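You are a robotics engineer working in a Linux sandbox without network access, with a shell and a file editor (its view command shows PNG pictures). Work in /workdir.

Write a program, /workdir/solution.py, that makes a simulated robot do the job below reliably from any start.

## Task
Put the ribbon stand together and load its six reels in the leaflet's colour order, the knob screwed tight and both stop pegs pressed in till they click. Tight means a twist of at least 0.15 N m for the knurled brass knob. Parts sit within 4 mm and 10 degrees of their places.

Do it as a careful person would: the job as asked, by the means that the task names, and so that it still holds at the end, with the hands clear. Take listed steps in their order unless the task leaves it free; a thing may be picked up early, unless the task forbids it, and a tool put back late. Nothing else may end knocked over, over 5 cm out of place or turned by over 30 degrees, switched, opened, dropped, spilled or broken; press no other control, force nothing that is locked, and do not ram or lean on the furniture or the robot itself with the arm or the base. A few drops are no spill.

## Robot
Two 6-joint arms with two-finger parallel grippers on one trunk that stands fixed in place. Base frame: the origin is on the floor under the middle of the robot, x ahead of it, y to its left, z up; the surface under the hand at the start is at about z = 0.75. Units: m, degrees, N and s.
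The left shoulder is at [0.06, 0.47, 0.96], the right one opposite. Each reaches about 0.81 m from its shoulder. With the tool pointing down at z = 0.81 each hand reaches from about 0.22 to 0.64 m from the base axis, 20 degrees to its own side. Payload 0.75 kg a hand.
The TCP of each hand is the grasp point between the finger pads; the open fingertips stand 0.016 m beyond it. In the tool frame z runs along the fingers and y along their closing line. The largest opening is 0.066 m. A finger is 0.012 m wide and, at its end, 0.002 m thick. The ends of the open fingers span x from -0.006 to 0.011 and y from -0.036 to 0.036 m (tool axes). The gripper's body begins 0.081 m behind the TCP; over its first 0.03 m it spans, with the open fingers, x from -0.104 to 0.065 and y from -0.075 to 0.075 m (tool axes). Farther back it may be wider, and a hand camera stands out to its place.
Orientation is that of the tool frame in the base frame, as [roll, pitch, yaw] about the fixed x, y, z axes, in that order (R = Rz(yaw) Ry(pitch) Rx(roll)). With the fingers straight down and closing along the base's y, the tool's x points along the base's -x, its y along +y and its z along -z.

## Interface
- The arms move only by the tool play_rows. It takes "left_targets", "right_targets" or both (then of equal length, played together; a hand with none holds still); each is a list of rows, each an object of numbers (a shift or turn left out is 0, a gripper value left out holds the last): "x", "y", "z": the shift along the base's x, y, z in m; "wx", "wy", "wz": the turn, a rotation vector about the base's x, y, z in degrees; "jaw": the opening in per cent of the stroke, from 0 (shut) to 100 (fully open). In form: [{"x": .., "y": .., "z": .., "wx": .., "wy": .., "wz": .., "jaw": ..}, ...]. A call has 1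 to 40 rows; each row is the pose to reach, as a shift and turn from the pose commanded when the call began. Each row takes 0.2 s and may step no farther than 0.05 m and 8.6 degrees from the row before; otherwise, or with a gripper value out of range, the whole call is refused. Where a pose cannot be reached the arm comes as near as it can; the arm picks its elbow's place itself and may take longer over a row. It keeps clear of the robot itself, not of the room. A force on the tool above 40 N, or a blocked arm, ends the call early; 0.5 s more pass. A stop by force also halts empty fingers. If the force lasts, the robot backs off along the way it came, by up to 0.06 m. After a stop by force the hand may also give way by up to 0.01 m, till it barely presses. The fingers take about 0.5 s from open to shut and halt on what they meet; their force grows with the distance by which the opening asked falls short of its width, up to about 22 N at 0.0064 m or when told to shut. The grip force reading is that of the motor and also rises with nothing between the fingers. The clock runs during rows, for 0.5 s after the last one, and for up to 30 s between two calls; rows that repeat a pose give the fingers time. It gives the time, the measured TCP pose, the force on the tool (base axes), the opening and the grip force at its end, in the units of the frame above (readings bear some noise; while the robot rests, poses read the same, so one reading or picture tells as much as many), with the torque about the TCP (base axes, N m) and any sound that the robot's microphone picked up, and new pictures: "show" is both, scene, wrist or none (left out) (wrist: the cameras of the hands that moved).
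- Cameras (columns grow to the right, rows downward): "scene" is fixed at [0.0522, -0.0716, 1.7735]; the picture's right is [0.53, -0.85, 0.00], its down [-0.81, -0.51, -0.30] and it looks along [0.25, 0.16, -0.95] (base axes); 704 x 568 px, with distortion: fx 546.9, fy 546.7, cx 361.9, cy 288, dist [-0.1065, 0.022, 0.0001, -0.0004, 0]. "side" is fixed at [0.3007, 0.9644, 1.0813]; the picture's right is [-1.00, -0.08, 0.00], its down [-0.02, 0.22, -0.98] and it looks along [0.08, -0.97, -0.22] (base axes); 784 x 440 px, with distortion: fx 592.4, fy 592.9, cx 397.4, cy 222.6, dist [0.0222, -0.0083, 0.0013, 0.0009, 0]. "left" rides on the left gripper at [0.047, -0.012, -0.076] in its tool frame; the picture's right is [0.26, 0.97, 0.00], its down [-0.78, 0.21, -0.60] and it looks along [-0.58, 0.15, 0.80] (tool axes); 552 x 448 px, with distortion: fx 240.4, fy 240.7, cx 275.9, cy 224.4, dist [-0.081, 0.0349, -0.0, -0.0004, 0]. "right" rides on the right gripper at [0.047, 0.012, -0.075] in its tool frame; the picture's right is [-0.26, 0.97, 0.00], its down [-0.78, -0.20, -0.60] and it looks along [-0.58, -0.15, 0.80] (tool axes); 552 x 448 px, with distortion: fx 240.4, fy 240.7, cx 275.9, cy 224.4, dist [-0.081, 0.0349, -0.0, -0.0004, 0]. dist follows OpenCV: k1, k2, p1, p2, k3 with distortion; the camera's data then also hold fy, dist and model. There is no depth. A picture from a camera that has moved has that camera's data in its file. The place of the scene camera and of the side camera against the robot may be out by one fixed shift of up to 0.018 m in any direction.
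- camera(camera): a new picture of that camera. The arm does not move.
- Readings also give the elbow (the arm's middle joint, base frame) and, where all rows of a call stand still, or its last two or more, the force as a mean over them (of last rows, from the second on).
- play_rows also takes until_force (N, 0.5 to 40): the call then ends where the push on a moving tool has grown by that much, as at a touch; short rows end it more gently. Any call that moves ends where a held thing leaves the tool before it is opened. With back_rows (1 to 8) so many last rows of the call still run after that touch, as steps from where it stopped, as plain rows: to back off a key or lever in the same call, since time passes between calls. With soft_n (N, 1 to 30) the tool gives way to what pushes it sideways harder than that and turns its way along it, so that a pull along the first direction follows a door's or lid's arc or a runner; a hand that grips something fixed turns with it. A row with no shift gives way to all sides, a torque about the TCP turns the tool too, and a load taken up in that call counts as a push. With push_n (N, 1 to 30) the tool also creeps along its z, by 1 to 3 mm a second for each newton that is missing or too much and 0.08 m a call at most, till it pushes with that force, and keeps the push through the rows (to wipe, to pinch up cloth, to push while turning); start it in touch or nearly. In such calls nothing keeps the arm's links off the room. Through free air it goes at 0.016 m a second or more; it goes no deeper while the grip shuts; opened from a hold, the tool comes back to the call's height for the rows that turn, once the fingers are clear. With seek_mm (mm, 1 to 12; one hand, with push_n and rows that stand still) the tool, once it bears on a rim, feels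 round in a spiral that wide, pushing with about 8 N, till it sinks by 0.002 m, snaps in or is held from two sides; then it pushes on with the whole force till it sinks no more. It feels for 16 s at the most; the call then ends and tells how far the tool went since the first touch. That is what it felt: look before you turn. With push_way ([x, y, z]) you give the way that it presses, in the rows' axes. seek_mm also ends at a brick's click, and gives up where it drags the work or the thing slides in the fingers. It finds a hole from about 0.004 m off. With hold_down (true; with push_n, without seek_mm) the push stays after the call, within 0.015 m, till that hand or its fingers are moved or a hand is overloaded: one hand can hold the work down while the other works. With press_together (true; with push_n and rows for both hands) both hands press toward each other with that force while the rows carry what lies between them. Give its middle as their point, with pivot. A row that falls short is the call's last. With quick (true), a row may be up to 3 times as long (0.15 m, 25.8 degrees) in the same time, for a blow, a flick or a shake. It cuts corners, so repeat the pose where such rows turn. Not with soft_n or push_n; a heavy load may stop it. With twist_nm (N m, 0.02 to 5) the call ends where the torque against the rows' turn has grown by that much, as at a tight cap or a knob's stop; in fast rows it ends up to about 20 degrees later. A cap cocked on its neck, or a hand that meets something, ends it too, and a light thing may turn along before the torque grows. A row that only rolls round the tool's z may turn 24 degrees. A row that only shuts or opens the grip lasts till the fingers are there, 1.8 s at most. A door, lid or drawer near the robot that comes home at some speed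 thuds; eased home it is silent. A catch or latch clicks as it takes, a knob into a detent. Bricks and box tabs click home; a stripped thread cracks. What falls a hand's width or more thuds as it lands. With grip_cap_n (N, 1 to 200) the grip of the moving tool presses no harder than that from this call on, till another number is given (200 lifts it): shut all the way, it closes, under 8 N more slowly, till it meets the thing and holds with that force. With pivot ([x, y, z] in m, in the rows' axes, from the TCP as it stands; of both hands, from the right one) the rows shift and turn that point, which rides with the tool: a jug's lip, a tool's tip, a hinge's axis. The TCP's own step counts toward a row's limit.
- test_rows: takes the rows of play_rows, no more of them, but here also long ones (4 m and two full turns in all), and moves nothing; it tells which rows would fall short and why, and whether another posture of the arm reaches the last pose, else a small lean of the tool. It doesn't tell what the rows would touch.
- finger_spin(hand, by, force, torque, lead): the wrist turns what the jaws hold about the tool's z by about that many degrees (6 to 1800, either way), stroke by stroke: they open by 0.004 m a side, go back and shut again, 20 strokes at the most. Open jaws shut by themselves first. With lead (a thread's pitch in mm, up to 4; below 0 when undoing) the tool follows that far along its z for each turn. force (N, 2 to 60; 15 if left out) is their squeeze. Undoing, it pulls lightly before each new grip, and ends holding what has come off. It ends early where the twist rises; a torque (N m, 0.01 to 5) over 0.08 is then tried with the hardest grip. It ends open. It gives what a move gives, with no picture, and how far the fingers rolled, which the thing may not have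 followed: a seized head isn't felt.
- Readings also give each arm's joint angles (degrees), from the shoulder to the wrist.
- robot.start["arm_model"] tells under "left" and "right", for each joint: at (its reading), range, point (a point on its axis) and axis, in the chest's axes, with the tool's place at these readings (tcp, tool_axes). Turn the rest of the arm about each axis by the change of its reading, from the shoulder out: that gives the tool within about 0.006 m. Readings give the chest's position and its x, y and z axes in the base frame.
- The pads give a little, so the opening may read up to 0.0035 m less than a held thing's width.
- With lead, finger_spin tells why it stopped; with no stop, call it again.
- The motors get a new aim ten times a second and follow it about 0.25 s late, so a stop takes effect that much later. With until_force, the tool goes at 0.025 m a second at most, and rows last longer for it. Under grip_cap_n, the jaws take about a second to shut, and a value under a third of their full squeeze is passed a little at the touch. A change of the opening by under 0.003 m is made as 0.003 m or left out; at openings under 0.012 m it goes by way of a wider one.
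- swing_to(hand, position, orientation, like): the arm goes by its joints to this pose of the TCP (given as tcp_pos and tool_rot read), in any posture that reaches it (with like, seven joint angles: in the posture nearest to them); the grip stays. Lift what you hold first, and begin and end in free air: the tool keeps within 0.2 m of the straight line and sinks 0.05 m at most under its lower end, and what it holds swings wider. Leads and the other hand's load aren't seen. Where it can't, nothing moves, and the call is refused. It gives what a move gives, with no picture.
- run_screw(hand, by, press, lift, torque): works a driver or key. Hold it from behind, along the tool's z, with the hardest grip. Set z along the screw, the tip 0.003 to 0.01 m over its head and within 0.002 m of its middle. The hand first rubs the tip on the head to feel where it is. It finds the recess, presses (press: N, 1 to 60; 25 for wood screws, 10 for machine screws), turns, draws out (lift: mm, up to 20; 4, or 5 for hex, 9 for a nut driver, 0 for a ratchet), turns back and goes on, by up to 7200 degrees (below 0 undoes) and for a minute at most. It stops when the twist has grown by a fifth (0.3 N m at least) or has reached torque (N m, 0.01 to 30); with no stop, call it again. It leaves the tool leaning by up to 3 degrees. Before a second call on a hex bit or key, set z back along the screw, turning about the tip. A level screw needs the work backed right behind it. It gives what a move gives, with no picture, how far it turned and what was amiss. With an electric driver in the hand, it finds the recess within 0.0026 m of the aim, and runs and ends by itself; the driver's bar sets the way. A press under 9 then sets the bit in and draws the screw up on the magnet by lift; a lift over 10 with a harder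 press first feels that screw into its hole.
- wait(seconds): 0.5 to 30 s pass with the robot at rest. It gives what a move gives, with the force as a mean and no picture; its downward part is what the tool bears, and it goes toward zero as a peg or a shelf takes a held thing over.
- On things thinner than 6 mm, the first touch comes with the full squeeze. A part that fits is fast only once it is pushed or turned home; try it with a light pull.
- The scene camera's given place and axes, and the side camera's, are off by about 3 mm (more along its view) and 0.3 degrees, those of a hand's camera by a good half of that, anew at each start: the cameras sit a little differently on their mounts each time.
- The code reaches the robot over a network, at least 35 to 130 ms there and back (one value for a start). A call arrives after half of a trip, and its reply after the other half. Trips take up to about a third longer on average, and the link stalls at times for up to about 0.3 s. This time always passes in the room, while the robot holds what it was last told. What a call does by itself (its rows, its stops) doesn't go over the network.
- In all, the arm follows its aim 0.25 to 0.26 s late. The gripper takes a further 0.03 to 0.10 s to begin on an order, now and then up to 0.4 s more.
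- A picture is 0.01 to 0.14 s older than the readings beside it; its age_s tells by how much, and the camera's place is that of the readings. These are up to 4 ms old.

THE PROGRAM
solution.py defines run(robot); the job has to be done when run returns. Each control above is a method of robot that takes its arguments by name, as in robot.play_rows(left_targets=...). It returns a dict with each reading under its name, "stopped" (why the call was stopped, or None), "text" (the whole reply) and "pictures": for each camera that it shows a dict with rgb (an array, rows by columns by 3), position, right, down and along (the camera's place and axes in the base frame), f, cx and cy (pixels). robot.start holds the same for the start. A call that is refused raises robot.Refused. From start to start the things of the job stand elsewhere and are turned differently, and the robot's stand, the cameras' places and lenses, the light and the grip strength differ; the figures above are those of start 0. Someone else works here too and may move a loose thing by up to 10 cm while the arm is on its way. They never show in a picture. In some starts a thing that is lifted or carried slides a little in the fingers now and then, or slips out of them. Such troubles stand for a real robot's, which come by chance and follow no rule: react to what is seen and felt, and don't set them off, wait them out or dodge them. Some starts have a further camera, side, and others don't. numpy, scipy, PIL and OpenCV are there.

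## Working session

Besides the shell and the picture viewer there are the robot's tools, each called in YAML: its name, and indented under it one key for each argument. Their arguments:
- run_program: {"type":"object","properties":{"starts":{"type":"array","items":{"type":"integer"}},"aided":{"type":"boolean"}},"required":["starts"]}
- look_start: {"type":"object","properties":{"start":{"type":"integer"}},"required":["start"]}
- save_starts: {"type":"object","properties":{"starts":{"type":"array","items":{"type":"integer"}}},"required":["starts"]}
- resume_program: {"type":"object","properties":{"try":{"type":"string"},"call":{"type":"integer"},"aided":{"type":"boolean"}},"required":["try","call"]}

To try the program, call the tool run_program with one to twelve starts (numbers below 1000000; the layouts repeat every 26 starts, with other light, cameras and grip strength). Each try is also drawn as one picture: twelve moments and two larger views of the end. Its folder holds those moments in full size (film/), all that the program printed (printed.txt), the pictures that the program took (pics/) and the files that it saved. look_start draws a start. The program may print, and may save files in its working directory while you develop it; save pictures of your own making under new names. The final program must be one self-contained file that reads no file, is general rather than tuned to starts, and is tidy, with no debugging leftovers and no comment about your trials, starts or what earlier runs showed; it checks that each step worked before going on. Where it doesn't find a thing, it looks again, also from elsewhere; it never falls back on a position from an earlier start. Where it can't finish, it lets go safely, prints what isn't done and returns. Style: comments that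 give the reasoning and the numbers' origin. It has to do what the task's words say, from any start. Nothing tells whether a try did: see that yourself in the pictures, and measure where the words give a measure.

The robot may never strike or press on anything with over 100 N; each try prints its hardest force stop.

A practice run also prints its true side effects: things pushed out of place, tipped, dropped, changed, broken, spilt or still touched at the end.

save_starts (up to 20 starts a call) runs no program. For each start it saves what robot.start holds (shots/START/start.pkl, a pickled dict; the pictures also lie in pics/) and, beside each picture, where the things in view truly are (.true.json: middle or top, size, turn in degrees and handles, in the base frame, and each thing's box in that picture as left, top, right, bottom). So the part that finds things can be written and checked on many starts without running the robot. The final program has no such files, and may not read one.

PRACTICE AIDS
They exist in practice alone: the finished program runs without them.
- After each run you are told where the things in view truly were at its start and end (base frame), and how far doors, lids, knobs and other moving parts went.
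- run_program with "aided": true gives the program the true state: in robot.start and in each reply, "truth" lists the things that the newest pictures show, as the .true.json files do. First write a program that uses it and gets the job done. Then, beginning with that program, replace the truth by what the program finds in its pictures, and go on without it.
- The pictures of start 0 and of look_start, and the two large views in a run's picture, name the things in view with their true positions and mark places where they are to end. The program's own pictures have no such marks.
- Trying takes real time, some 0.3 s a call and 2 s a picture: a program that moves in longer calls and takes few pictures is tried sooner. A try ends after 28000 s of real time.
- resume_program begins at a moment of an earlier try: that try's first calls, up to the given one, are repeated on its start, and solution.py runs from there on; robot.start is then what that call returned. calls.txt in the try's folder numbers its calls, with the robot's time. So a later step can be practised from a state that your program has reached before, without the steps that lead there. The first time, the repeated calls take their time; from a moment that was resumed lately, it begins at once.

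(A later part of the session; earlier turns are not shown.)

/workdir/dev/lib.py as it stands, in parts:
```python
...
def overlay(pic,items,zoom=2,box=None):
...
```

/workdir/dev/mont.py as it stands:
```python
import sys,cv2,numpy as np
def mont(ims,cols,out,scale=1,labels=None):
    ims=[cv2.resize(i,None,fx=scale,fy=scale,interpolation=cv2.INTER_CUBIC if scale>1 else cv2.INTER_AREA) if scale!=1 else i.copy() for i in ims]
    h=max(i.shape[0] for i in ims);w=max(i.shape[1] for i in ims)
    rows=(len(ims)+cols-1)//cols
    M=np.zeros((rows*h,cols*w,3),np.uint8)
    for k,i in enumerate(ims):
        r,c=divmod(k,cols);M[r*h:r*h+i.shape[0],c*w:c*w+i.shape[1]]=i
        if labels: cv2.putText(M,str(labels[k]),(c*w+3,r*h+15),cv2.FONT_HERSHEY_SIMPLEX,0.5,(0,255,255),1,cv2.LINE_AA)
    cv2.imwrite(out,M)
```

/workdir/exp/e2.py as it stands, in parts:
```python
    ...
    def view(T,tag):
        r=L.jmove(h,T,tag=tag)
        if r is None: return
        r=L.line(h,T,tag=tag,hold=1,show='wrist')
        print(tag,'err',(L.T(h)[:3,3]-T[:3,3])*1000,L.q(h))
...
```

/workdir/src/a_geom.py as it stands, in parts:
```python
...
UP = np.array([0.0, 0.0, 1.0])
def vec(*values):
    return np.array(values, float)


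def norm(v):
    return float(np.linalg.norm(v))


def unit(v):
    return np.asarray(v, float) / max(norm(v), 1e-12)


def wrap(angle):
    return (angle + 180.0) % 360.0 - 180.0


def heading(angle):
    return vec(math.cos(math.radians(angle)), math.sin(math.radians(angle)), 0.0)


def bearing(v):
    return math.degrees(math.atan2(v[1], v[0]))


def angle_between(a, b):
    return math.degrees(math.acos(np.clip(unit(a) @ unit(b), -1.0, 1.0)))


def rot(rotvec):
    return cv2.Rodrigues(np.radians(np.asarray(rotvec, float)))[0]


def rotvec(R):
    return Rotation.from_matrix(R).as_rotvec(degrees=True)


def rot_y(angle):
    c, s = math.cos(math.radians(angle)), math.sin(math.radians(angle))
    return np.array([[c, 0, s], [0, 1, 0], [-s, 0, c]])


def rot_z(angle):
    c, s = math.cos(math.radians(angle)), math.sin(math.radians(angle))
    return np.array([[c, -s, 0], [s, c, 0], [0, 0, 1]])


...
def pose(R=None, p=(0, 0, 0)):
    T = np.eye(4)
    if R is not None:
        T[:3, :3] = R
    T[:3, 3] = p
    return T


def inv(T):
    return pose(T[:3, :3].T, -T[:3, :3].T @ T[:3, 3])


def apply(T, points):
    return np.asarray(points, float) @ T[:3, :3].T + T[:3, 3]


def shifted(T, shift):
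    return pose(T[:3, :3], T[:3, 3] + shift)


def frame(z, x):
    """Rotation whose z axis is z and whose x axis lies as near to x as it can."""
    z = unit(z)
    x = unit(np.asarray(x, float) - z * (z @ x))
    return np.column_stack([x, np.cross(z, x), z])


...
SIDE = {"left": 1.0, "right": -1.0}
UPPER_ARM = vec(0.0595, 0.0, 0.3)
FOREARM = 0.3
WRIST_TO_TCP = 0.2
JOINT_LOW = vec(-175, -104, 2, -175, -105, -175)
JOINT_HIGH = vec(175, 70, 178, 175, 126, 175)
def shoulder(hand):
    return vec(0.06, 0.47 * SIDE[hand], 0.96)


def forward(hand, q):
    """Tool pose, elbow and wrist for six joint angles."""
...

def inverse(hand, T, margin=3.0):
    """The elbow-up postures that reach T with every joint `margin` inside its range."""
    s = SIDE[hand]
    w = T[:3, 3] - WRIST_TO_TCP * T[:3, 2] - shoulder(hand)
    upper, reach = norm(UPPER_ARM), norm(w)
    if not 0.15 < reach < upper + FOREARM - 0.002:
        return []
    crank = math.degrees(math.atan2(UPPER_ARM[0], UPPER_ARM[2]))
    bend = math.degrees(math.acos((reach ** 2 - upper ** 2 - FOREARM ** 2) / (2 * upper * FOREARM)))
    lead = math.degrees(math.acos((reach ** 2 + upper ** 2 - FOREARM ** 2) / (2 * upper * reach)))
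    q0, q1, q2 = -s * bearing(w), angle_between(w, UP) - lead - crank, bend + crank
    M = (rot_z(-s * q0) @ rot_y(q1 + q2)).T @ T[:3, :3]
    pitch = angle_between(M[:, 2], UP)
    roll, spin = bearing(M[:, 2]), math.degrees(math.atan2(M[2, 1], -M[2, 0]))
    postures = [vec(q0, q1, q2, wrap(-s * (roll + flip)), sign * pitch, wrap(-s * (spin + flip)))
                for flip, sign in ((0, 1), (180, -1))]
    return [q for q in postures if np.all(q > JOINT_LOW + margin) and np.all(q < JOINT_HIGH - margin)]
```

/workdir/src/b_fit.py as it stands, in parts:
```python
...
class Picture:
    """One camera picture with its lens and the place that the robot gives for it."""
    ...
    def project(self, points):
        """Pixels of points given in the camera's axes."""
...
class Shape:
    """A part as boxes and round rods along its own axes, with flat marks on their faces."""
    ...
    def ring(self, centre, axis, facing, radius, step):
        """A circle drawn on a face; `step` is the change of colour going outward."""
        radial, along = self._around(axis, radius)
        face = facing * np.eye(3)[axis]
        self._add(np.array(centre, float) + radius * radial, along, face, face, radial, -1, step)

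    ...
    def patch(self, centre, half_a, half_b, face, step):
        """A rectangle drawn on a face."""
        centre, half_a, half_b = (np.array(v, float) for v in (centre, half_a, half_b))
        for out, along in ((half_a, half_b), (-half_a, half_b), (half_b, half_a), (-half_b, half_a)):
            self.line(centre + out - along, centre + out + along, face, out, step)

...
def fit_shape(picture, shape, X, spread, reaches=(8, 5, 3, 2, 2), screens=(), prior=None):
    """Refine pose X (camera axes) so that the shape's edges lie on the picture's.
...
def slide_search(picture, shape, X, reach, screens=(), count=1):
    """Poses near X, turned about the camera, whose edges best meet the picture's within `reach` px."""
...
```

```bash
cd /workdir
python3 - <<'E'
s=open('/workdir/src/a_geom.py').read()
a=s.index('def inverse(')
s=s[:a]+'''def inverse(hand, T):
    """The elbow-up posture with the wrist bent forward that reaches T (ranges unchecked), or None."""
    s = SIDE[hand]
    w = T[:3, 3] - WRIST_TO_TCP * T[:3, 2] - shoulder(hand)
    upper, reach = norm(UPPER_ARM), norm(w)
    if not 0.15 < reach < upper + FOREARM - 0.001:
        return None
    crank = math.degrees(math.atan2(UPPER_ARM[0], UPPER_ARM[2]))
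    bend = math.degrees(math.acos((reach ** 2 - upper ** 2 - FOREARM ** 2) / (2 * upper * FOREARM)))
    lead = math.degrees(math.acos((reach ** 2 + upper ** 2 - FOREARM ** 2) / (2 * upper * reach)))
    waist, lift, elbow = -s * bearing(w), angle_between(w, UP) - lead - crank, bend + crank
    M = (rot_z(-s * waist) @ rot_y(lift + elbow)).T @ T[:3, :3]
    spin = math.degrees(math.atan2(M[2, 1], -M[2, 0]))
    return vec(waist, lift, elbow, -s * bearing(M[:, 2]), angle_between(M[:, 2], UP), -s * spin)


'''
s=s.replace('''def norm(v):
    return float(np.linalg.norm(v))''','''def norm(v):
    return math.sqrt(float(np.dot(v, v)))''').replace("np.clip(unit(a) @ unit(b), -1.0, 1.0)","max(-1.0, min(1.0, unit(a) @ unit(b)))")
s=s.replace('''def frame(z, x):''','''def between(A, B, share):
    """The pose that lies `share` of the way from A to B."""
    return pose(rot(share * rotvec(B[:3, :3] @ A[:3, :3].T)) @ A[:3, :3], A[:3, 3] + share * (B[:3, 3] - A[:3, 3]))


def gap(A, B):
    """Distance and angle between two poses."""
    return norm(A[:3, 3] - B[:3, 3]), norm(rotvec(A[:3, :3] @ B[:3, :3].T))


def frame(z, x):''')
open('/workdir/src/a_geom.py','w').write(s)
E
cat > src/c_parts.py <<'E'
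# ---------------------------------------------------------------------------
# The kit's parts and the robot's fingers, as measured in close pictures.
# ---------------------------------------------------------------------------
TABLE = 0.75
SEAT = 0.112        # top of the post, above the table
STUD_TOP = 0.138
BAR_AXIS = 0.120    # the seated bar's axis: the hub is 16 mm high
BAR_END = 0.113
PEG_HOLE = 0.104    # from the bar's middle
ROD_RADIUS = 0.006
REEL_RADIUS, REEL_WIDTH = 0.027, 0.024
KNOB_RADIUS, KNOB_HEIGHT = 0.0112, 0.016
PEG_RADIUS, PEG_HEAD, PEG_PIN = 0.006, 0.0155, 0.010


def add_bar(shape, height):
    shape.box((-0.013, -0.010, height - 0.008), (0.013, 0.010, height + 0.008), "beech")
    for end in (-1, 1):
        # Each arm ends in a 3 mm chamfer; a thinner stub stands for it.
        shape.rod(0, (0.013 if end > 0 else -0.110, 0, height), 0.097, ROD_RADIUS, "beech", rims=())
        shape.rod(0, (0.110 if end > 0 else -BAR_END, 0, height), 0.003, 0.0037, "beech",
                  rims=(int(end > 0),), sides=False)
        shape.ring((end * PEG_HOLE, 0, height + 0.0059), 2, 1, 0.0018, LIGHTER)
    shape.ring((0, 0, height + 0.008), 2, 1, 0.0032, LIGHTER)


def bar_shape():
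    """Origin in the middle of the hub, x along the bar, z along its holes."""
    shape = Shape(0.002)
    add_bar(shape, 0.0)
    return shape


def stand_shape(bar=False, knob=False, reels=()):
    """Origin under the post on the table, x along the plate, the label toward -y.

    `reels` are the x of the reels on the bar; they and the knob only hide things.
    """
    shape = Shape(0.002)
    shape.box((-0.0996, -0.0495, 0.0005), (0.0996, 0.0495, 0.020), "walnut")
    shape.box((-0.0119, -0.0169, 0.020), (0.0119, 0.0169, SEAT), "walnut")
    shape.box((-0.0119, -0.0169, SEAT), (0.0119, -0.011, 0.118), "walnut")
    shape.box((-0.0119, 0.011, SEAT), (0.0119, 0.0169, 0.118), "walnut")
    shape.patch((0, -0.035, 0.020), (0.0405, 0, 0), (0, 0.0072, 0), UP, -LIGHTER)
    shape.patch((0, -0.0495, 0.010), (0.0405, 0, 0), (0, 0, 0.007), vec(0, -1, 0), -LIGHTER)
    if knob:
        shape.rod(2, (0, 0, BAR_AXIS + 0.008), KNOB_HEIGHT, KNOB_RADIUS, "brass", rims=(), sides=False)
    else:
        shape.rod(2, (0, 0, SEAT), STUD_TOP - SEAT, 0.0028, "steel", rims=(1,))
    if bar:
        add_bar(shape, BAR_AXIS)
    for x in reels:
        shape.rod(0, (x - REEL_WIDTH / 2, 0, BAR_AXIS - 0.001), REEL_WIDTH, REEL_RADIUS, "card", rims=(), sides=False)
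    return shape


def reel_shape():
    """Origin in the middle, z along the bore. Each white flange bears a ring in the ribbon's colour."""
    shape = Shape(0.002)
    shape.rod(2, (0, 0, -REEL_WIDTH / 2), REEL_WIDTH, REEL_RADIUS, "card", rims=(), sides=False)
    for face in (-1, 1):
        centre = (0, 0, face * REEL_WIDTH / 2)
        shape.ring(centre, 2, face, REEL_RADIUS, ANY_STEP)
        shape.ring(centre, 2, face, 0.02275, LIGHTER)
        shape.ring(centre, 2, face, 0.013, -LIGHTER)
    return shape


def knob_shape():
    """Origin in the middle, the closed end toward +z."""
    shape = Shape(0.0012)
    shape.rod(2, (0, 0, -KNOB_HEIGHT / 2), KNOB_HEIGHT - 0.0008, KNOB_RADIUS, "brass")
    return shape


def peg_shape():
    """Origin in the middle of the head, the pin toward -z."""
    shape = Shape(0.001)
    shape.rod(2, (0, 0, -PEG_HEAD / 2), PEG_HEAD, PEG_RADIUS, "walnut")
    shape.rod(2, (0, 0, -PEG_HEAD / 2 - PEG_PIN), PEG_PIN, 0.0013, "steel", rims=(0,))
    return shape


BAR, REEL, KNOB, PEG = bar_shape(), reel_shape(), knob_shape(), peg_shape()

# One finger as two convex pieces: x, distance outward of half the opening, z (tool axes).
# The inner faces toe in by 5 degrees, so the grip lies near the tips, 4 mm off the tool's z axis.
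FINGER_BLADE = np.array([(-0.0004, 0, 0.016), (0.0094, 0, 0.016), (-0.0004, 0.002, 0.016), (0.0094, 0.002, 0.016),
                         (-0.024, 0.006, -0.053), (0.0215, 0.005, -0.036), (-0.024, 0.024, -0.053),
                         (0.0215, 0.021, -0.036), (0.0165, 0.012, -0.015)])
FINGER_ROOT = np.array([(x, y, z) for y in (0.006, 0.024) for x, z in (
    (0.021, -0.036), (0.029, -0.044), (0.032, -0.054), (0.029, -0.062), (-0.020, -0.080), (-0.024, -0.053))])


def on_finger(points, sign, width):
    return np.asarray(points) * (1, sign, 1) + (0, sign * width / 2, 0)


def finger_outline(width):
    """The fingers' straight edges that a hand camera sees dark against the table."""
    shape = Shape(0.001)
    for sign in (-1, 1):
        back, front, heel, outer, shin = on_finger(
            [(-0.0004, 0, 0.016), (0.0094, 0, 0.016), (-0.0164, 0.0041, -0.030),
             (0.0088, 0.0018, 0.0135), (0.0165, 0.0114, -0.015)], sign, width)
        face = vec(0.5, -0.4 * sign, -0.7)
        shape.line(back + 0.05 * (heel - back), heel, face, vec(-1, -sign, 0), LIGHTER)
        shape.line(back + 0.1 * (front - back), back + 0.9 * (front - back), face, UP, LIGHTER)
        shape.line(outer + (0.0012, 0, 0), shin, face, vec(1, 0, 0), LIGHTER)
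    return shape


def finger_mask(picture, mount, width):
    """The pixels that the fingers cover, with 3 px to spare."""
    mask = np.zeros(picture.hidden.shape, np.uint8)
    for sign in (-1, 1):
        for piece in (FINGER_BLADE, FINGER_ROOT):
            corners = apply(inv(mount), on_finger(piece, sign, width))
            share = np.linspace(0, 1, 5)[:, None, None, None]
            points = (share * corners[:, None] + (1 - share) * corners[None]).reshape(-1, 3)
            hull = cv2.convexHull(np.rint(picture.project(points[points[:, 2] > 0.004])).astype(np.int32))
            cv2.fillConvexPoly(mask, hull, 1)
    return cv2.dilate(mask, cv2.getStructuringElement(cv2.MORPH_ELLIPSE, (7, 7))) > 0


E
cat > src/d_arm.py <<'E'
# ---------------------------------------------------------------------------
# Keeping clear: the arm as balls, everything else as boxes.
# ---------------------------------------------------------------------------
class Trouble(Exception):
    """A step did not work; the caller may look again and retry."""


class Obstacles:
    """Boxes given as (pose of the middle, half sizes), and balls (x, y, z, radius) for the other arm."""

    def __init__(self, boxes, balls=None):
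        self.boxes, self.balls = list(boxes), balls
        self.axes = np.array([T[:3, :3] for T, _ in self.boxes])
        self.middles = np.array([T[:3, 3] @ T[:3, :3] for T, _ in self.boxes])
        self.halves = np.array([half for _, half in self.boxes], float)

    def clearance(self, balls):
        outside = np.abs(balls[:, :3] @ self.axes - self.middles[:, None]) - self.halves[:, None]
        distance = np.sqrt((np.maximum(outside, 0) ** 2).sum(2)) + np.minimum(outside.max(2), 0)
        least = float((distance - balls[:, 3]).min())
        if self.balls is not None:
            apart = np.linalg.norm(balls[:, None, :3] - self.balls[None, :, :3], axis=2)
            # The robot stops its arms before they meet, so they keep a further 3 cm.
            least = min(least, float((apart - balls[:, None, 3] - self.balls[None, :, 3]).min()) - 0.03)
        return least


FINGER_BALLS = np.array([(0.004, 0.002, 0.012, 0.004), (0.004, 0.003, 0.003, 0.007), (0.003, 0.006, -0.011, 0.011),
                         (0.009, 0.012, -0.028, 0.011), (-0.006, 0.012, -0.028, 0.011),
                         (0.016, 0.014, -0.052, 0.017), (-0.008, 0.014, -0.052, 0.017), (0.0, 0.014, -0.072, 0.02)])


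def gripper_balls(hand, width):
    """Fingers, rail, body, wrist, the small camera (+x) and the big bracket (-x), in tool axes."""
    fingers = [np.column_stack([on_finger(FINGER_BALLS[:, :3], sign, width), FINGER_BALLS[:, 3]]) for sign in (-1, 1)]
    lens = -0.012 * SIDE[hand]
    body = [(0.0, y, -0.098, 0.021) for y in (-0.057, -0.028, 0.0, 0.028, 0.057)] + [
        (-0.005, -0.02, -0.125, 0.033), (-0.005, 0.02, -0.125, 0.033), (-0.005, 0, -0.16, 0.036), (0, 0, -0.2, 0.045),
        (0.052, lens, -0.082, 0.015), (0.033, lens, -0.088, 0.009), (-0.045, 0, -0.135, 0.018),
        (-0.087, -0.009, -0.116, 0.02), (-0.087, 0.009, -0.116, 0.02), (-0.07, 0, -0.135, 0.024)]
    return np.vstack(fingers + [body])


def moved_balls(T, balls):
    return np.column_stack([apply(T, balls[:, :3]), balls[:, 3]])


# ---------------------------------------------------------------------------
# One arm. Its joints read true but for a fixed offset each, which the pictures reveal;
# all poses here are true ones.
# ---------------------------------------------------------------------------
STROKE = 0.066
NO_LOAD = np.zeros((0, 4))


class Arm:
    def __init__(self, cell, hand):
        self.cell, self.hand = cell, hand
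        self.offset = np.zeros(6)
        self.load = NO_LOAD
        self.read(cell.robot.start)
        # `aim` is the posture last commanded; `bias` is how far the dead bands lie off their usual place.
        self.aim = self.q + np.mean(self.band(self.q), axis=0)
        self.bias = np.zeros(6)
        self.given_mount = inv(forward(hand, self.q)[0]) @ Picture(cell.robot.start["pictures"][hand]).place
        self.mount = self.given_mount

    def read(self, reply):
        self.width = reply[self.hand + "_grip_width"]
        self.grip = reply[self.hand + "_grasp_force"]
        self.q = np.delete(np.array(reply[self.hand + "_joint angles"], float), 2)
        turn = Rotation.from_euler("xyz", reply[self.hand + "_tool_rot"], degrees=True).as_matrix()
        self.refine(pose(turn, reply[self.hand + "_tcp_pos"]))

    def refine(self, T):
        """The angles read to 0.1 degree (1 mm at the hand), the pose to 0.1 mm: take the angles from it."""
        q = inverse(self.hand, T)
        if q is not None and np.abs(q - self.q).max() < 3.0:
            self.q = q

    def tool(self, q=None):
        return forward(self.hand, (self.q if q is None else q) + self.offset)[0]

    def posture(self, T, margin=4.0):
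        """The readings at which the tool is at T, or None.

        Under 15 degrees of wrist bend the robot might flip the wrist; a nearly straight elbow
        (at 11 degrees) can't be steered outward.
        """
        q = inverse(self.hand, T)
        if q is None:
            return None
        q = wrap(q - self.offset)
        low = np.maximum(JOINT_LOW, (-180, -180, 16, -180, 11, -180)) + margin
        return q if np.all(q > low) and np.all(q < JOINT_HIGH - margin) else None

    def balls(self, q=None, width=None, load=None):
        T, elbow, wrist = forward(self.hand, (self.q if q is None else q) + self.offset)
        hand = np.vstack([gripper_balls(self.hand, self.width if width is None else width),
                          self.load if load is None else load])
        forearm = [(*(wrist + share * (elbow - wrist)), radius) for share, radius in (
            (0.15, 0.047), (0.3, 0.04), (0.5, 0.025), (0.7, 0.03), (1.0, 0.045))]
        return np.vstack([moved_balls(T, hand), forearm])

    def band(self, q):
        """Command minus reading (degrees) at which each joint starts to turn down and up.

        The joints are springs with dry friction. At the shoulder, sag and friction grow
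        with how far out the elbow and the wrist are; the figures are from small test moves.
        """
        _, elbow, wrist = forward(self.hand, q)
        out_elbow, out_wrist = (norm((p - shoulder(self.hand))[:2]) for p in (elbow, wrist))
        return (vec(-0.14, -0.4 - 4.7 * out_wrist, -0.80, -0.15, -0.30, -0.2),
                vec(0.14, 0.2 - 2.5 * out_elbow, 0.08, 0.2, 0.18, 0.25))

    def aims(self, postures):
        """The commands that lead the joints through these postures, each dead band taken up."""
        q, slack, commands = self.q.copy(), self.aim - self.q, []
        for goal in postures:
            low, high = (edge + self.bias for edge in self.band(goal))
            moves = np.abs(goal - q) > 0.02
            slack = np.where(moves, np.where(goal > q, high, low), slack)
            q = np.where(moves, goal, q)
            commands.append(q + slack)
        return commands

    def play(self, commands, jaw=None, free=True, **options):
        """One call of rows through the commanded postures. `free`: nothing is touched on the way."""
        start, before = forward(self.hand, self.aim)[0], self.q
        rows = []
        for command in commands:
            T = forward(self.hand, command)[0]
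            values = np.concatenate([T[:3, 3] - start[:3, 3], rotvec(T[:3, :3] @ start[:3, :3].T)])
            rows.append(dict(zip(("x", "y", "z", "wx", "wy", "wz"), map(float, values))))
            if jaw is not None:
                rows[-1]["jaw"] = float(np.clip(100 * jaw / STROKE, 0, 100))
        reply = self.cell.call("play_rows", **{self.hand + "_targets": rows}, **options)
        self.aim = commands[-1]
        if reply["stopped"]:
            self.resume()
        elif free:
            self.learn_bands(self.q - before)
        return reply

    def learn_bands(self, travel):
        """A joint that has just turned freely stands at an edge of its dead band; no joint stands outside it."""
        low, high = (edge + self.bias for edge in self.band(self.q))
        slack = self.aim - self.q
        edge = np.where(slack > (low + high) / 2, high, low)
        surprise = np.where(np.abs(travel) > 0.25, slack - edge, slack - np.clip(slack, low, high))
        self.bias = np.clip(self.bias + 0.4 * surprise, -1.5, 1.5)

    def resume(self):
        """After a call that moved the command by itself, command the present pose outright."""
        self.bias = np.zeros(6)
        self.aim = self.q + np.mean(self.band(self.q), axis=0)
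        T = forward(self.hand, self.aim)[0]
        try:
            self.cell.call("swing_to", hand=self.hand, position=[float(v) for v in T[:3, 3]],
                           orientation=[float(v) for v in Rotation.from_matrix(T[:3, :3]).as_euler("xyz", degrees=True)],
                           like=[float(v) for v in np.insert(self.aim, 2, 0.0)])
        except self.cell.robot.Refused:
            pass

    def follow(self, postures, jaw=None, rest=1, free=True, **options):
        """Go through the postures, a row each, and stand for `rest` more rows."""
        commands = []
        for command in self.aims(postures):
            last = commands[-1] if commands else self.aim
            distance, angle = gap(forward(self.hand, last)[0], forward(self.hand, command)[0])
            parts = int(max(distance / 0.045, angle / 8.0)) + 1
            commands += [last + (command - last) * (k + 1) / parts for k in range(parts)]
        commands += [commands[-1]] * rest
        # A row's turn is counted from the call's start, so no call may turn the tool half a turn.
        for first in range(0, len(commands), 21):
            reply = self.play(commands[first:first + 21], jaw, free, **options)
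            if reply["stopped"]:
                raise Trouble(f"the {self.hand} arm was stopped: {reply['stopped']}")
        return reply

    def line(self, A, B, step, margin=1.0):
        """Postures along the straight way from pose A to pose B, or None if it leaves the arm's range."""
        distance, angle = gap(A, B)
        count = int(max(distance / step, angle / 4.0)) + 1
        postures = [self.posture(between(A, B, (k + 1) / count), margin) for k in range(count)]
        if any(q is None for q in postures) or any(np.abs(a - b).max() > 60 for a, b in zip(postures, postures[1:])):
            return None
        return postures

    def glide(self, T, step=0.008, **options):
        """Go straight to T, `step` m a row."""
        postures = self.line(self.tool(), T, step)
        if postures is None or np.abs(postures[0] - self.q).max() > 60:
            raise Trouble(f"the {self.hand} arm can't go straight to its goal")
        return self.follow(postures, **options)

    def settle(self, T, within=0.0007, tries=4, step=0.008, **options):
        """Glide to T and correct till the reading is `within` of it."""
        for _ in range(tries):
            distance, angle = gap(self.tool(), T)
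            if distance < within and angle < 1.0:
                break
            self.glide(T, step, **options)

    def set_jaw(self, width, rows=3, **options):
        return self.play([self.aim] * rows, jaw=width, free=False, **options)

    def route(self, goal, obstacles):
        """Postures that lead to the goal posture with 15 mm of room, or as much as the two ends have."""
        room = {id(q): min(0.015, obstacles.clearance(self.balls(q)) - 0.001) for q in (self.q, goal)}

        def leg(a, b):
            span = np.abs(b - a)
            count = int(max(span[:3].sum() / 2.5, span[3:].sum() / 6.0)) + 1
            for k in sorted(range(1, count), key=lambda k: abs(k - count / 2)):
                need = min(0.015, room.get(id(a), 1) + 0.002 * (k - 1), room.get(id(b), 1) + 0.002 * (count - k - 1))
                if obstacles.clearance(self.balls(a + (b - a) * k / count)) < need:
                    return False
            return True

        def raised(q, lift):
            # Drawing the shoulder back lifts the hand; the wrist makes up for it.
            return np.clip(q + (0, -lift, 0, 0, lift * math.cos(math.radians(q[3])), 0),
                           np.maximum(JOINT_LOW + 5, (-180, -180, 0, -180, 15, -180)), JOINT_HIGH - 5)

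        options = [[]] + [[raised(self.q, a)] * (a > 0) + [raised(goal, b)] * (b > 0) for a, b in (
            (8, 0), (0, 8), (8, 8), (16, 0), (0, 16), (16, 8), (8, 16), (16, 16), (25, 25), (35, 35))]
        generator = np.random.default_rng(0)
        for _ in range(150):
            ends = [raised(q + generator.normal(0, 1, 6) * (10, 0, 12, 12, 12, 15), generator.uniform(5, 35))
                    for q in (self.q, goal)]
            options.append(ends)
        for vias in options:
            corners = [self.q] + vias + [goal]
            if all(obstacles.clearance(self.balls(q)) > 0.015 for q in vias) and all(
                    leg(a, b) for a, b in zip(corners, corners[1:])):
                return corners
        raise Trouble(f"the {self.hand} arm finds no free way")

    def travel(self, goal, obstacles, jaw=None, pace=1.0):
        """Go by the joints to a posture, round the obstacles, easing in at the end."""
        corners = self.route(goal, obstacles)
        postures = []
        for a, b in zip(corners, corners[1:]):
            length = max(np.abs(b - a) / (5.0, 5.0, 7.0, 7.0, 8.0, 12.0))
            count = int(max(length, gap(self.tool(a), self.tool(b))[1] / 7.0) / pace) + 1
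            shares = (np.arange(count) + 1) / count
            if b is goal and count > 2:
                shares = np.concatenate([shares[:-1], 1 - vec(0.4, 0.1, 0) / count])
            postures += [a + (b - a) * share for share in shares]
        self.follow(postures, jaw)
        if np.abs(self.q - goal).max() > 8.0:
            raise Trouble(f"the {self.hand} arm did not get where it was sent")

    def look(self):
        """A picture of the hand's camera, with its true place and the fingers masked."""
        picture = Picture(self.cell.call("camera", camera=self.hand)["pictures"][self.hand])
        self.refine(picture.place @ inv(self.given_mount))
        picture.q = self.q
        picture.place = self.tool() @ self.mount
        picture.hidden = finger_mask(picture, self.mount, self.width)
        return picture

    def find_mount(self, pictures):
        """Where the camera truly sits, from the open fingers' outline; it may be 8 mm out along its view."""
        outline, fits = finger_outline(self.width), []
        spread = vec(0.05, 0.05, 0.05, 0.002, 0.002, 0.005)
        for picture in pictures:
            mask, picture.hidden = picture.hidden, np.zeros_like(picture.hidden)
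            fits += [fit_shape(picture, outline, inv(shifted(self.given_mount, depth * UP)), spread, (8, 6, 4, 3, 2, 2))
                     for depth in (-0.005, 0.0, 0.005)]
            picture.hidden = mask
        best = max(fit.share for fit in fits)
        if best > 0.6:
            place = np.median([inv(fit.X)[:3, 3] for fit in fits if fit.share > best - 0.05], axis=0)
            self.mount = pose(self.given_mount[:3, :3], place)
        return best


E
cat > dev/build.sh <<'E'
#!/bin/bash
cd /workdir
if [ -n "$1" ]; then cat src/[a-y]_*.py "$@" > solution.py; else cat src/[a-z]_*.py > solution.py; fi
python3 -m py_compile solution.py && wc -l solution.py
E
chmod +x dev/build.sh
cat > exp/lab.py <<'E'
import pickle,time,os
np.set_printoptions(precision=2,suppress=True,linewidth=200)
class LabCell:
    def __init__(s,robot):
        s.robot=robot; s.arms={}; s.n=0; s.shots=[]; s.sight=[]; s.reply=robot.start
        s.arms={h:Arm(s,h) for h in SIDE}
        if os.path.exists('/workdir/v/state.pkl') and robot.start['t']>0:
            st=pickle.load(open('/workdir/v/state.pkl','rb'))
            for h,a in s.arms.items(): a.offset,a.mount=st[h]
            s.W=st['W']; s.truth=st['truth']
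            for a in s.arms.values(): a.resume()
        else:
            s.truth=robot.start['truth']; s.W={}
            for t in s.truth:
                n=t['name']
                if 'yaw' not in t: continue
                if n=='stop peg': n='peg2' if 'peg1' in s.W else 'peg1'
                elif 'reel' in n: n=n.split()[0]
                elif 'knob' in n: n='knob'
                elif 'base' in n: n='stand'
                s.W[n]=pose(rot_z(t['yaw']),t['centre'])
            s.W['stand'][2,3]=TABLE
    def state(s): pickle.dump({**{h:(a.offset,a.mount) for h,a in s.arms.items()},'W':s.W,'truth':s.truth},open('state.pkl','wb'))
    def call(s,m,**kw):
        r=getattr(s.robot,m)(**kw); s.n+=1
        if 'left_tcp_pos' in r:
            s.reply=r
            for a in s.arms.values(): a.read(r)
        extra=[l for l in r['text'].split('\n') if not l.startswith(('t:','left_','right_','chest','left joints','right joints','taken'))]
        if extra or r['stopped']: print(f'  [{s.n} {m}]',r['stopped'],extra)
        return r
    def obst(s,skip=()):
        B=[(pose(None,(0.5,0,0.25)),(1,2,0.5)),(pose(None,(-0.013,0,0.433)),(0.2,0.6,0.4))]
        for n,T in s.W.items():
            if n in skip: continue
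            if n=='stand': B+=[(T@pose(None,(0,0,0.01)),(0.1,0.05,0.01)),(T@pose(None,(0,0,0.07)),(0.012,0.017,0.072))]
            elif n=='cross bar': B.append((T,(0.113,0.01,0.008)))
            elif n=='peg block': B.append((T,(0.04,0.015,0.008)))
            elif n=='ribbon stand leaflet': B.append((T@pose(rot((54,0,0)))@pose(None,(0,0,-0.02)),(0.21,0.164,0.02)))
            elif n in('knob','peg1','peg2'): B.append((pose(None,T[:3,3]),(0.012,0.012,0.008)))
            elif n in ('red','green','blue','pink','purple','yellow'): B.append((T,(0.025,0.025,0.012)))
        return Obstacles(B)
    def go(s,a,T,skip=(),**kw):
        q=a.posture(T); assert q is not None,('unreachable',inverse(a.hand,T))
        a.travel(q,s.obst(skip),**kw)
    def park(s,a): a.travel(vec(-20,-15,100,0,85,0),s.obst())
    def note(s,tag,P,items):
        s.shots.append((tag,P.rgb.astype(np.uint8),{k:v for k,v in P.__dict__.items() if k not in('rgb','soft')},items))
    def save(s): pickle.dump([(t,rgb,d,[(sh.__dict__,X) for sh,X in it]) for t,rgb,d,it in s.shots],open('shots.pkl','wb')); s.state()
    def see(s,a,shape,W,spread,reach=20,screens=(),P=None,tag=''):
        P=P or a.look(); X0=inv(P.place)@W
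        F=max((fit_shape(P,shape,X,spread,(8,6,4,3,2,2),screens,prior=X0) for X in (slide_search(P,shape,X0,reach,screens,3) if reach else [X0])),key=lambda f:f.amount)
        V=P.place@F.X; s.note(tag,P,[(shape,F.X),*screens]); s.P=P; s.F=F
        print(f'{s.n} see {tag} share {F.share:.2f} n {F.amount:.0f} off',(V[:3,3]-W[:3,3])*1000,rotvec(V[:3,:3]@W[:3,:3].T))
        return V
    def calibrate(s,a):
        sg=SIDE[a.hand]; S=s.W['stand']; pics=[]; obs=[]; sh=stand_shape()
        out=bearing(S[:3,3]-shoulder(a.hand))
        for back,tilt,td,yaw in ((0.08,20,0,0),(0.16,55,-35*sg,-20*sg),(0.12,40,30*sg,70*sg)):
            T=tool(S[:3,3]+(0,0,0.2)-back*heading(out+td),out+yaw,tilt,out+td)
            s.go(a,T); P=a.look(); pics.append(P); a.find_mount(pics); P.place=a.tool()@a.mount
            s.see(a,sh,S,vec(6,6,6,.03,.03,.03),50,P=P,tag='cal'); obs.append((P.q,s.F.X))
            def res(o): 
                r=[]
                for q,X in obs:
                    V=forward(a.hand,q+o)[0]@a.mount@X; r+=[*((V[:3,3]-S[:3,3])/0.002),*(rotvec(V[:3,:3]@S[:3,:3].T)/0.4)]
                return np.r_[r,o/3]
            a.offset=least_squares(res,a.offset).x
        print(a.hand,'offset',a.offset,'res',res(a.offset),'mount',(a.mount-a.given_mount)[:3,3]*1000)
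def tool(p,yaw=0,tilt=0,tdir=0,at=(0,0,0)):
    """tool x points to heading yaw+180; fingers tilt toward heading tdir; tool point `at` lies at p"""
    R=rot(np.cross(-UP,heading(tdir))*tilt)@rot_z(yaw)@np.diag([-1.,1,-1])
    return pose(R,np.array(p)-R@np.array(at))
def run(robot):
    c=LabCell(robot)
    try: job(c,c.arms['left'],c.arms['right'])
    finally: c.save()
E
cat > exp/e5.py <<'E'
def job(c,L,R):
    c.park(R); c.calibrate(L); c.park(L); c.calibrate(R); c.park(R); print('n',c.n)
    B=c.W['cross bar']; yaw=bearing(B[:3,0]); yaw=yaw if abs(wrap(yaw+90))<90 else yaw+180
    at=(0.004,0,0.015)
    c.go(L,tool(B[:3,3]+(0,0,0.05),yaw,at=at),jaw=0.04)
    for h in (0.02,0.0):
        B=c.see(L,BAR,B,vec(1,1.5,5,.01,.01,.005),tag='bar'); yaw=bearing(B[:3,0]); yaw=yaw if abs(wrap(yaw+90))<90 else yaw+180
        T=tool(B[:3,3]+(0,0,h),yaw,at=at); L.settle(T); print(c.n,'gap',gap(L.tool(),T),L.bias)
    B=c.see(L,BAR,B,vec(1,1.5,5,.01,.01,.005),tag='bar')
    L.set_jaw(0,4); print('w',L.width,L.grip); H=inv(L.tool())@B
    L.glide(shifted(L.tool(),(0,0,0.04)))
    B=c.see(L,BAR,L.tool()@H,vec(2,8,2,.004,.002,.003),tag='held'); H=inv(L.tool())@B; print('H',H[:3,3]*1000,rotvec(H[:3,:3]))
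    S=c.W['stand']; sh=stand_shape()
    flip=pose(rot_z(0 if S[:3,0]@B[:3,0]>0 else 180))
    goal=lambda h:S@pose(None,(0,0,STUD_TOP+0.008+h))@flip@inv(H)
    L.glide(shifted(L.tool(),(0,0,0.14)),0.02)
    c.go(L,goal(0.025),skip=['cross bar'])
    for h in (0.010,0.003,0.002,0.002):
        P=L.look(); B=c.see(L,BAR,L.tool()@H,vec(2,8,2,.004,.002,.003),0,P=P,tag='held'); H=inv(L.tool())@B
        S=c.see(L,sh,S,vec(1.5,1.5,3,.01,.01,.005),10,[(BAR,c.F.X)],P,tag='stand'); print('  rel',(inv(S)@B)[:3,3]*1000,rotvec((inv(S)@B@flip)[:3,:3]),'H',H[:3,3]*1000)
        L.settle(goal(h),0.0005); print(c.n,'gap',gap(L.tool(),goal(h)))
    for h in (-0.003,-0.008,-0.016,-0.026):
        L.glide(goal(h),0.003,free=False); print(c.n,'lag',(L.tool()-goal(h))[:3,3]*1000,c.reply['left_ft_force'])
        P=L.look(); B=c.see(L,BAR,L.tool()@H,vec(2,8,2,.004,.002,.003),0,P=P,tag='held')
        S2=c.see(L,sh,S,vec(1.5,1.5,3,.01,.01,.005),10,[(BAR,c.F.X)],P,tag='stand'); print('  rel',(inv(S2)@B)[:3,3]*1000,rotvec((inv(S2)@B@flip)[:3,:3]))
    L.set_jaw(0.035); L.glide(shifted(L.tool(),(0,0,0.04)),jaw=0.05)
    c.see(L,stand_shape(True),S,vec(1.5,1.5,3,.01,.01,.005),10,tag='done')
E
cat > dev/shots.py <<'E'
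from lib import *
def load(run):
    out=[]
    for tag,rgb,d,items in pickle.load(open(glob.glob(f'/workdir/runs/{run}*/shots.pkl')[0],'rb')):
        P=Picture.__new__(Picture); P.__dict__.update(d); P.rgb=rgb.astype(np.float32); P.soft=cv2.GaussianBlur(P.rgb,(0,0),0.7)
        it=[]
        for sd,X in items:
            s=Shape(1); s.__dict__.update(sd); it.append((s,X))
        out.append((tag,P,it))
    return out
if __name__=='__main__':
    S=load(sys.argv[1])
    if len(sys.argv)==2: print([(i,s[0]) for i,s in enumerate(S)]); sys.exit()
    idx=[int(i) for i in sys.argv[2].split(',')]; zoom=float(sys.argv[3]) if len(sys.argv)>3 else 1.5
    box=[int(v) for v in sys.argv[4].split(',')] if len(sys.argv)>4 else (100,0,452,280)
    ims=[]
    for i in idx:
        tag,P,it=S[i]; P.rgb=255*(P.rgb/255)**0.75
        e=cv2.morphologyEx(P.hidden.astype(np.uint8),cv2.MORPH_GRADIENT,np.ones((2,2)))>0; P.rgb[e]=0.6*P.rgb[e]+0.4*vec(255,0,0)
        ims.append(overlay(P,it,zoom,box))
    mont(ims,min(len(ims),max(1,1700//ims[0].shape[1])),'/workdir/v/a.png',1,[f'{i} {S[i][0]}' for i in idx])
E
dev/build.sh exp/lab.py exp/e5.py
```

```text
944 solution.py
```

run_program:
  starts: [14]
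  aided: true

```text
start 14: the program ran to its end; ended at 90 s after 67 calls; force stops 0; side effects: none; picture: runs/008_start14/film.png
truly, at the start (base frame, m): ribbon stand base middle [0.413, 0.027, 0.82], turned -88.0 degrees; cross bar middle [0.23, 0.034, 0.758], turned -104.0 degrees; purple ribbon reel middle [0.305, 0.281, 0.762], turned 25.0 degrees; blue ribbon reel middle [0.445, 0.207, 0.762], turned -152.0 degrees; green ribbon reel middle [0.23, -0.153, 0.762], turned -104.0 degrees; yellow ribbon reel middle [0.466, 0.378, 0.762], turned 157.0 degrees; pink ribbon reel middle [0.367, -0.175, 0.762], turned -165.0 degrees; red ribbon reel middle [0.347, -0.263, 0.762], turned -92.0 degrees; knurled brass knob middle [0.253, 0.41, 0.758], turned 137.0 degrees; stop peg middle [0.293, -0.182, 0.756], turned 142.0 degrees; stop peg middle [0.436, -0.111, 0.756], turned -9.0 degrees; peg block middle [0.3, -0.025, 0.758], turned -90.0 degrees; ribbon stand leaflet middle [0.616, -0.042, 0.883], turned -96.0 degrees; spacer strip middle [0.32, -0.4, 0.754], turned -88.0 degrees; purple album page middle [0.495, -0.39, 0.77], turned -89.0 degrees; spacer strip middle [0.32, -0.453, 0.754], turned -91.0 degrees
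truly, at the end (base frame, m): ribbon stand base middle [0.413, 0.027, 0.82], turned -88.0 degrees; cross bar middle [0.414, 0.028, 0.873], turned -88.0 degrees; purple ribbon reel middle [0.305, 0.281, 0.762], turned 25.0 degrees; blue ribbon reel middle [0.445, 0.207, 0.762], turned -152.0 degrees; green ribbon reel middle [0.23, -0.153, 0.762], turned -104.0 degrees; yellow ribbon reel middle [0.466, 0.378, 0.762], turned 157.0 degrees; pink ribbon reel middle [0.367, -0.175, 0.762], turned -165.0 degrees; red ribbon reel middle [0.347, -0.263, 0.762], turned -92.0 degrees; knurled brass knob middle [0.253, 0.41, 0.758], turned 137.0 degrees; stop peg middle [0.293, -0.182, 0.756], turned 142.0 degrees; stop peg middle [0.436, -0.111, 0.756], turned -9.0 degrees; peg block middle [0.3, -0.025, 0.758], turned -90.0 degrees; ribbon stand leaflet middle [0.616, -0.042, 0.883], turned -96.0 degrees; spacer strip middle [0.32, -0.559, 0.754], turned -92.0 degrees; spacer strip middle [0.32, -0.506, 0.754], turned -89.0 degrees; album back board middle [0.32, -0.7, 0.788], turned -90.0 degrees
 -0.05  0.42  0.18 -0.44]
26 see bar share 0.97 n 200 off [-0.41 -0.09  0.81] [ 0.08 -0.31 -0.02]
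30 gap (0.002545559089471035, 0.13388217633941704) [-0.09  0.04  0.08  0.59  0.36 -0.42]
31 see bar share 0.97 n 197 off [-0.09 -0.16  0.76] [ 0.09 -0.17 -0.01]
w 0.0191 31.9
34 see held share 0.95 n 193 off [ 6.3  -1.6   0.01] [-0.22 -0.46  0.18]
H [ 3.2   2.96 15.99] [ -0.02 179.5   -2.63]
37 see held share 0.88 n 180 off [ 0.03 -0.4  -0.78] [-0.33  0.51 -0.1 ]
37 see stand share 0.95 n 201 off [ 3.75 -0.19  1.53] [ 0.91 -0.66  0.26]
  rel [ -5.06  -3.04 166.59] [-1.31 -1.25 -0.86] H [ 2.79  2.99 16.76]
41 gap (0.0022451639590302074, 0.2371098821588002)
42 see held share 0.89 n 181 off [-0.02  0.16  0.29] [ 0.12 -0.06 -0.01]
42 see stand share 0.93 n 200 off [ 0.54 -0.35  0.76] [-0.15 -0.04 -0.  ]
  rel [ -0.74   0.62 157.99] [ 0.09  0.16 -0.11] H [ 2.96  2.98 16.48]
46 gap (0.0019821163074678254, 0.4202443629879643)
47 see held share 0.90 n 184 off [-0.    0.02 -0.06] [-0.05  0.21 -0.01]
47 see stand share 0.96 n 206 off [-0.37 -0.09  0.18] [-0.81 -0.02 -0.15]
  rel [ -1.09   1.34 148.64] [0.05 1.14 0.32] H [ 2.97  2.98 16.54]
51 gap (0.0004967285829348598, 0.20364958224522586)
52 see held share 0.89 n 182 off [-0.04  0.12  0.24] [0.12 0.08 0.03]
52 see stand share 0.97 n 212 off [-0.02 -0.16 -0.12] [-0.03  0.25 -0.01]
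  rel [ -0.9    0.09 148.88] [0.02 0.36 0.05] H [ 3.1   2.94 16.3 ]
56 gap (0.0014791865838084443, 0.19363040836814932)
57 lag [-1.65  0.16 -9.61] [9.4, -12.8, 4.0]
58 see held share 0.91 n 185 off [ 0.06 -0.33 -0.34] [-0.1  -0.58 -0.01]
58 see stand share 0.94 n 220 off [-0.27  0.05  0.01] [ 0.03 -0.06 -0.05]
  rel [ -0.74  -0.87 133.03] [ 0.18  0.12 -0.07]
59 lag [-1.08 -0.14 -5.3 ] [-12.4, 13.5, -2.6]
60 see held share 0.91 n 186 off [ 0.02 -0.14 -0.18] [-0.08 -0.31 -0.  ]
60 see stand share 0.91 n 215 off [-0.43 -0.07  0.02] [ 0.25  0.33 -0.  ]
  rel [ -1.47  -1.04 132.7 ] [ 0.46 -0.11 -0.11]
61 lag [-0.64 -0.24 -2.3 ] [8.5, -13.8, 11.8]
62 see held share 0.83 n 169 off [ 0.06 -0.16 -0.5 ] [-0.26 -0.09 -0.03]
62 see stand share 0.85 n 213 off [-0.17  0.05 -0.32] [-0.06 -0.26 -0.12]
  rel [ -0.69   0.6  127.59] [-0.15  0.01 -0.03]
63 lag [-0.92 -0.    7.44] [6.8, -9.1, 17.8]
64 see held share 0.83 n 168 off [ 0.09 -1.25 -0.28] [ 0.2  -0.12  0.04]
64 see stand share 0.86 n 225 off [-0.33 -0.01  0.06] [ 0.05  0.38 -0.09]
  rel [  0.13  -0.69 127.25] [ 1.09 -0.3   0.03]
67 see done share 0.90 n 453 off [-0.13  0.17  0.91] [-0.34  0.03 -0.18]
```

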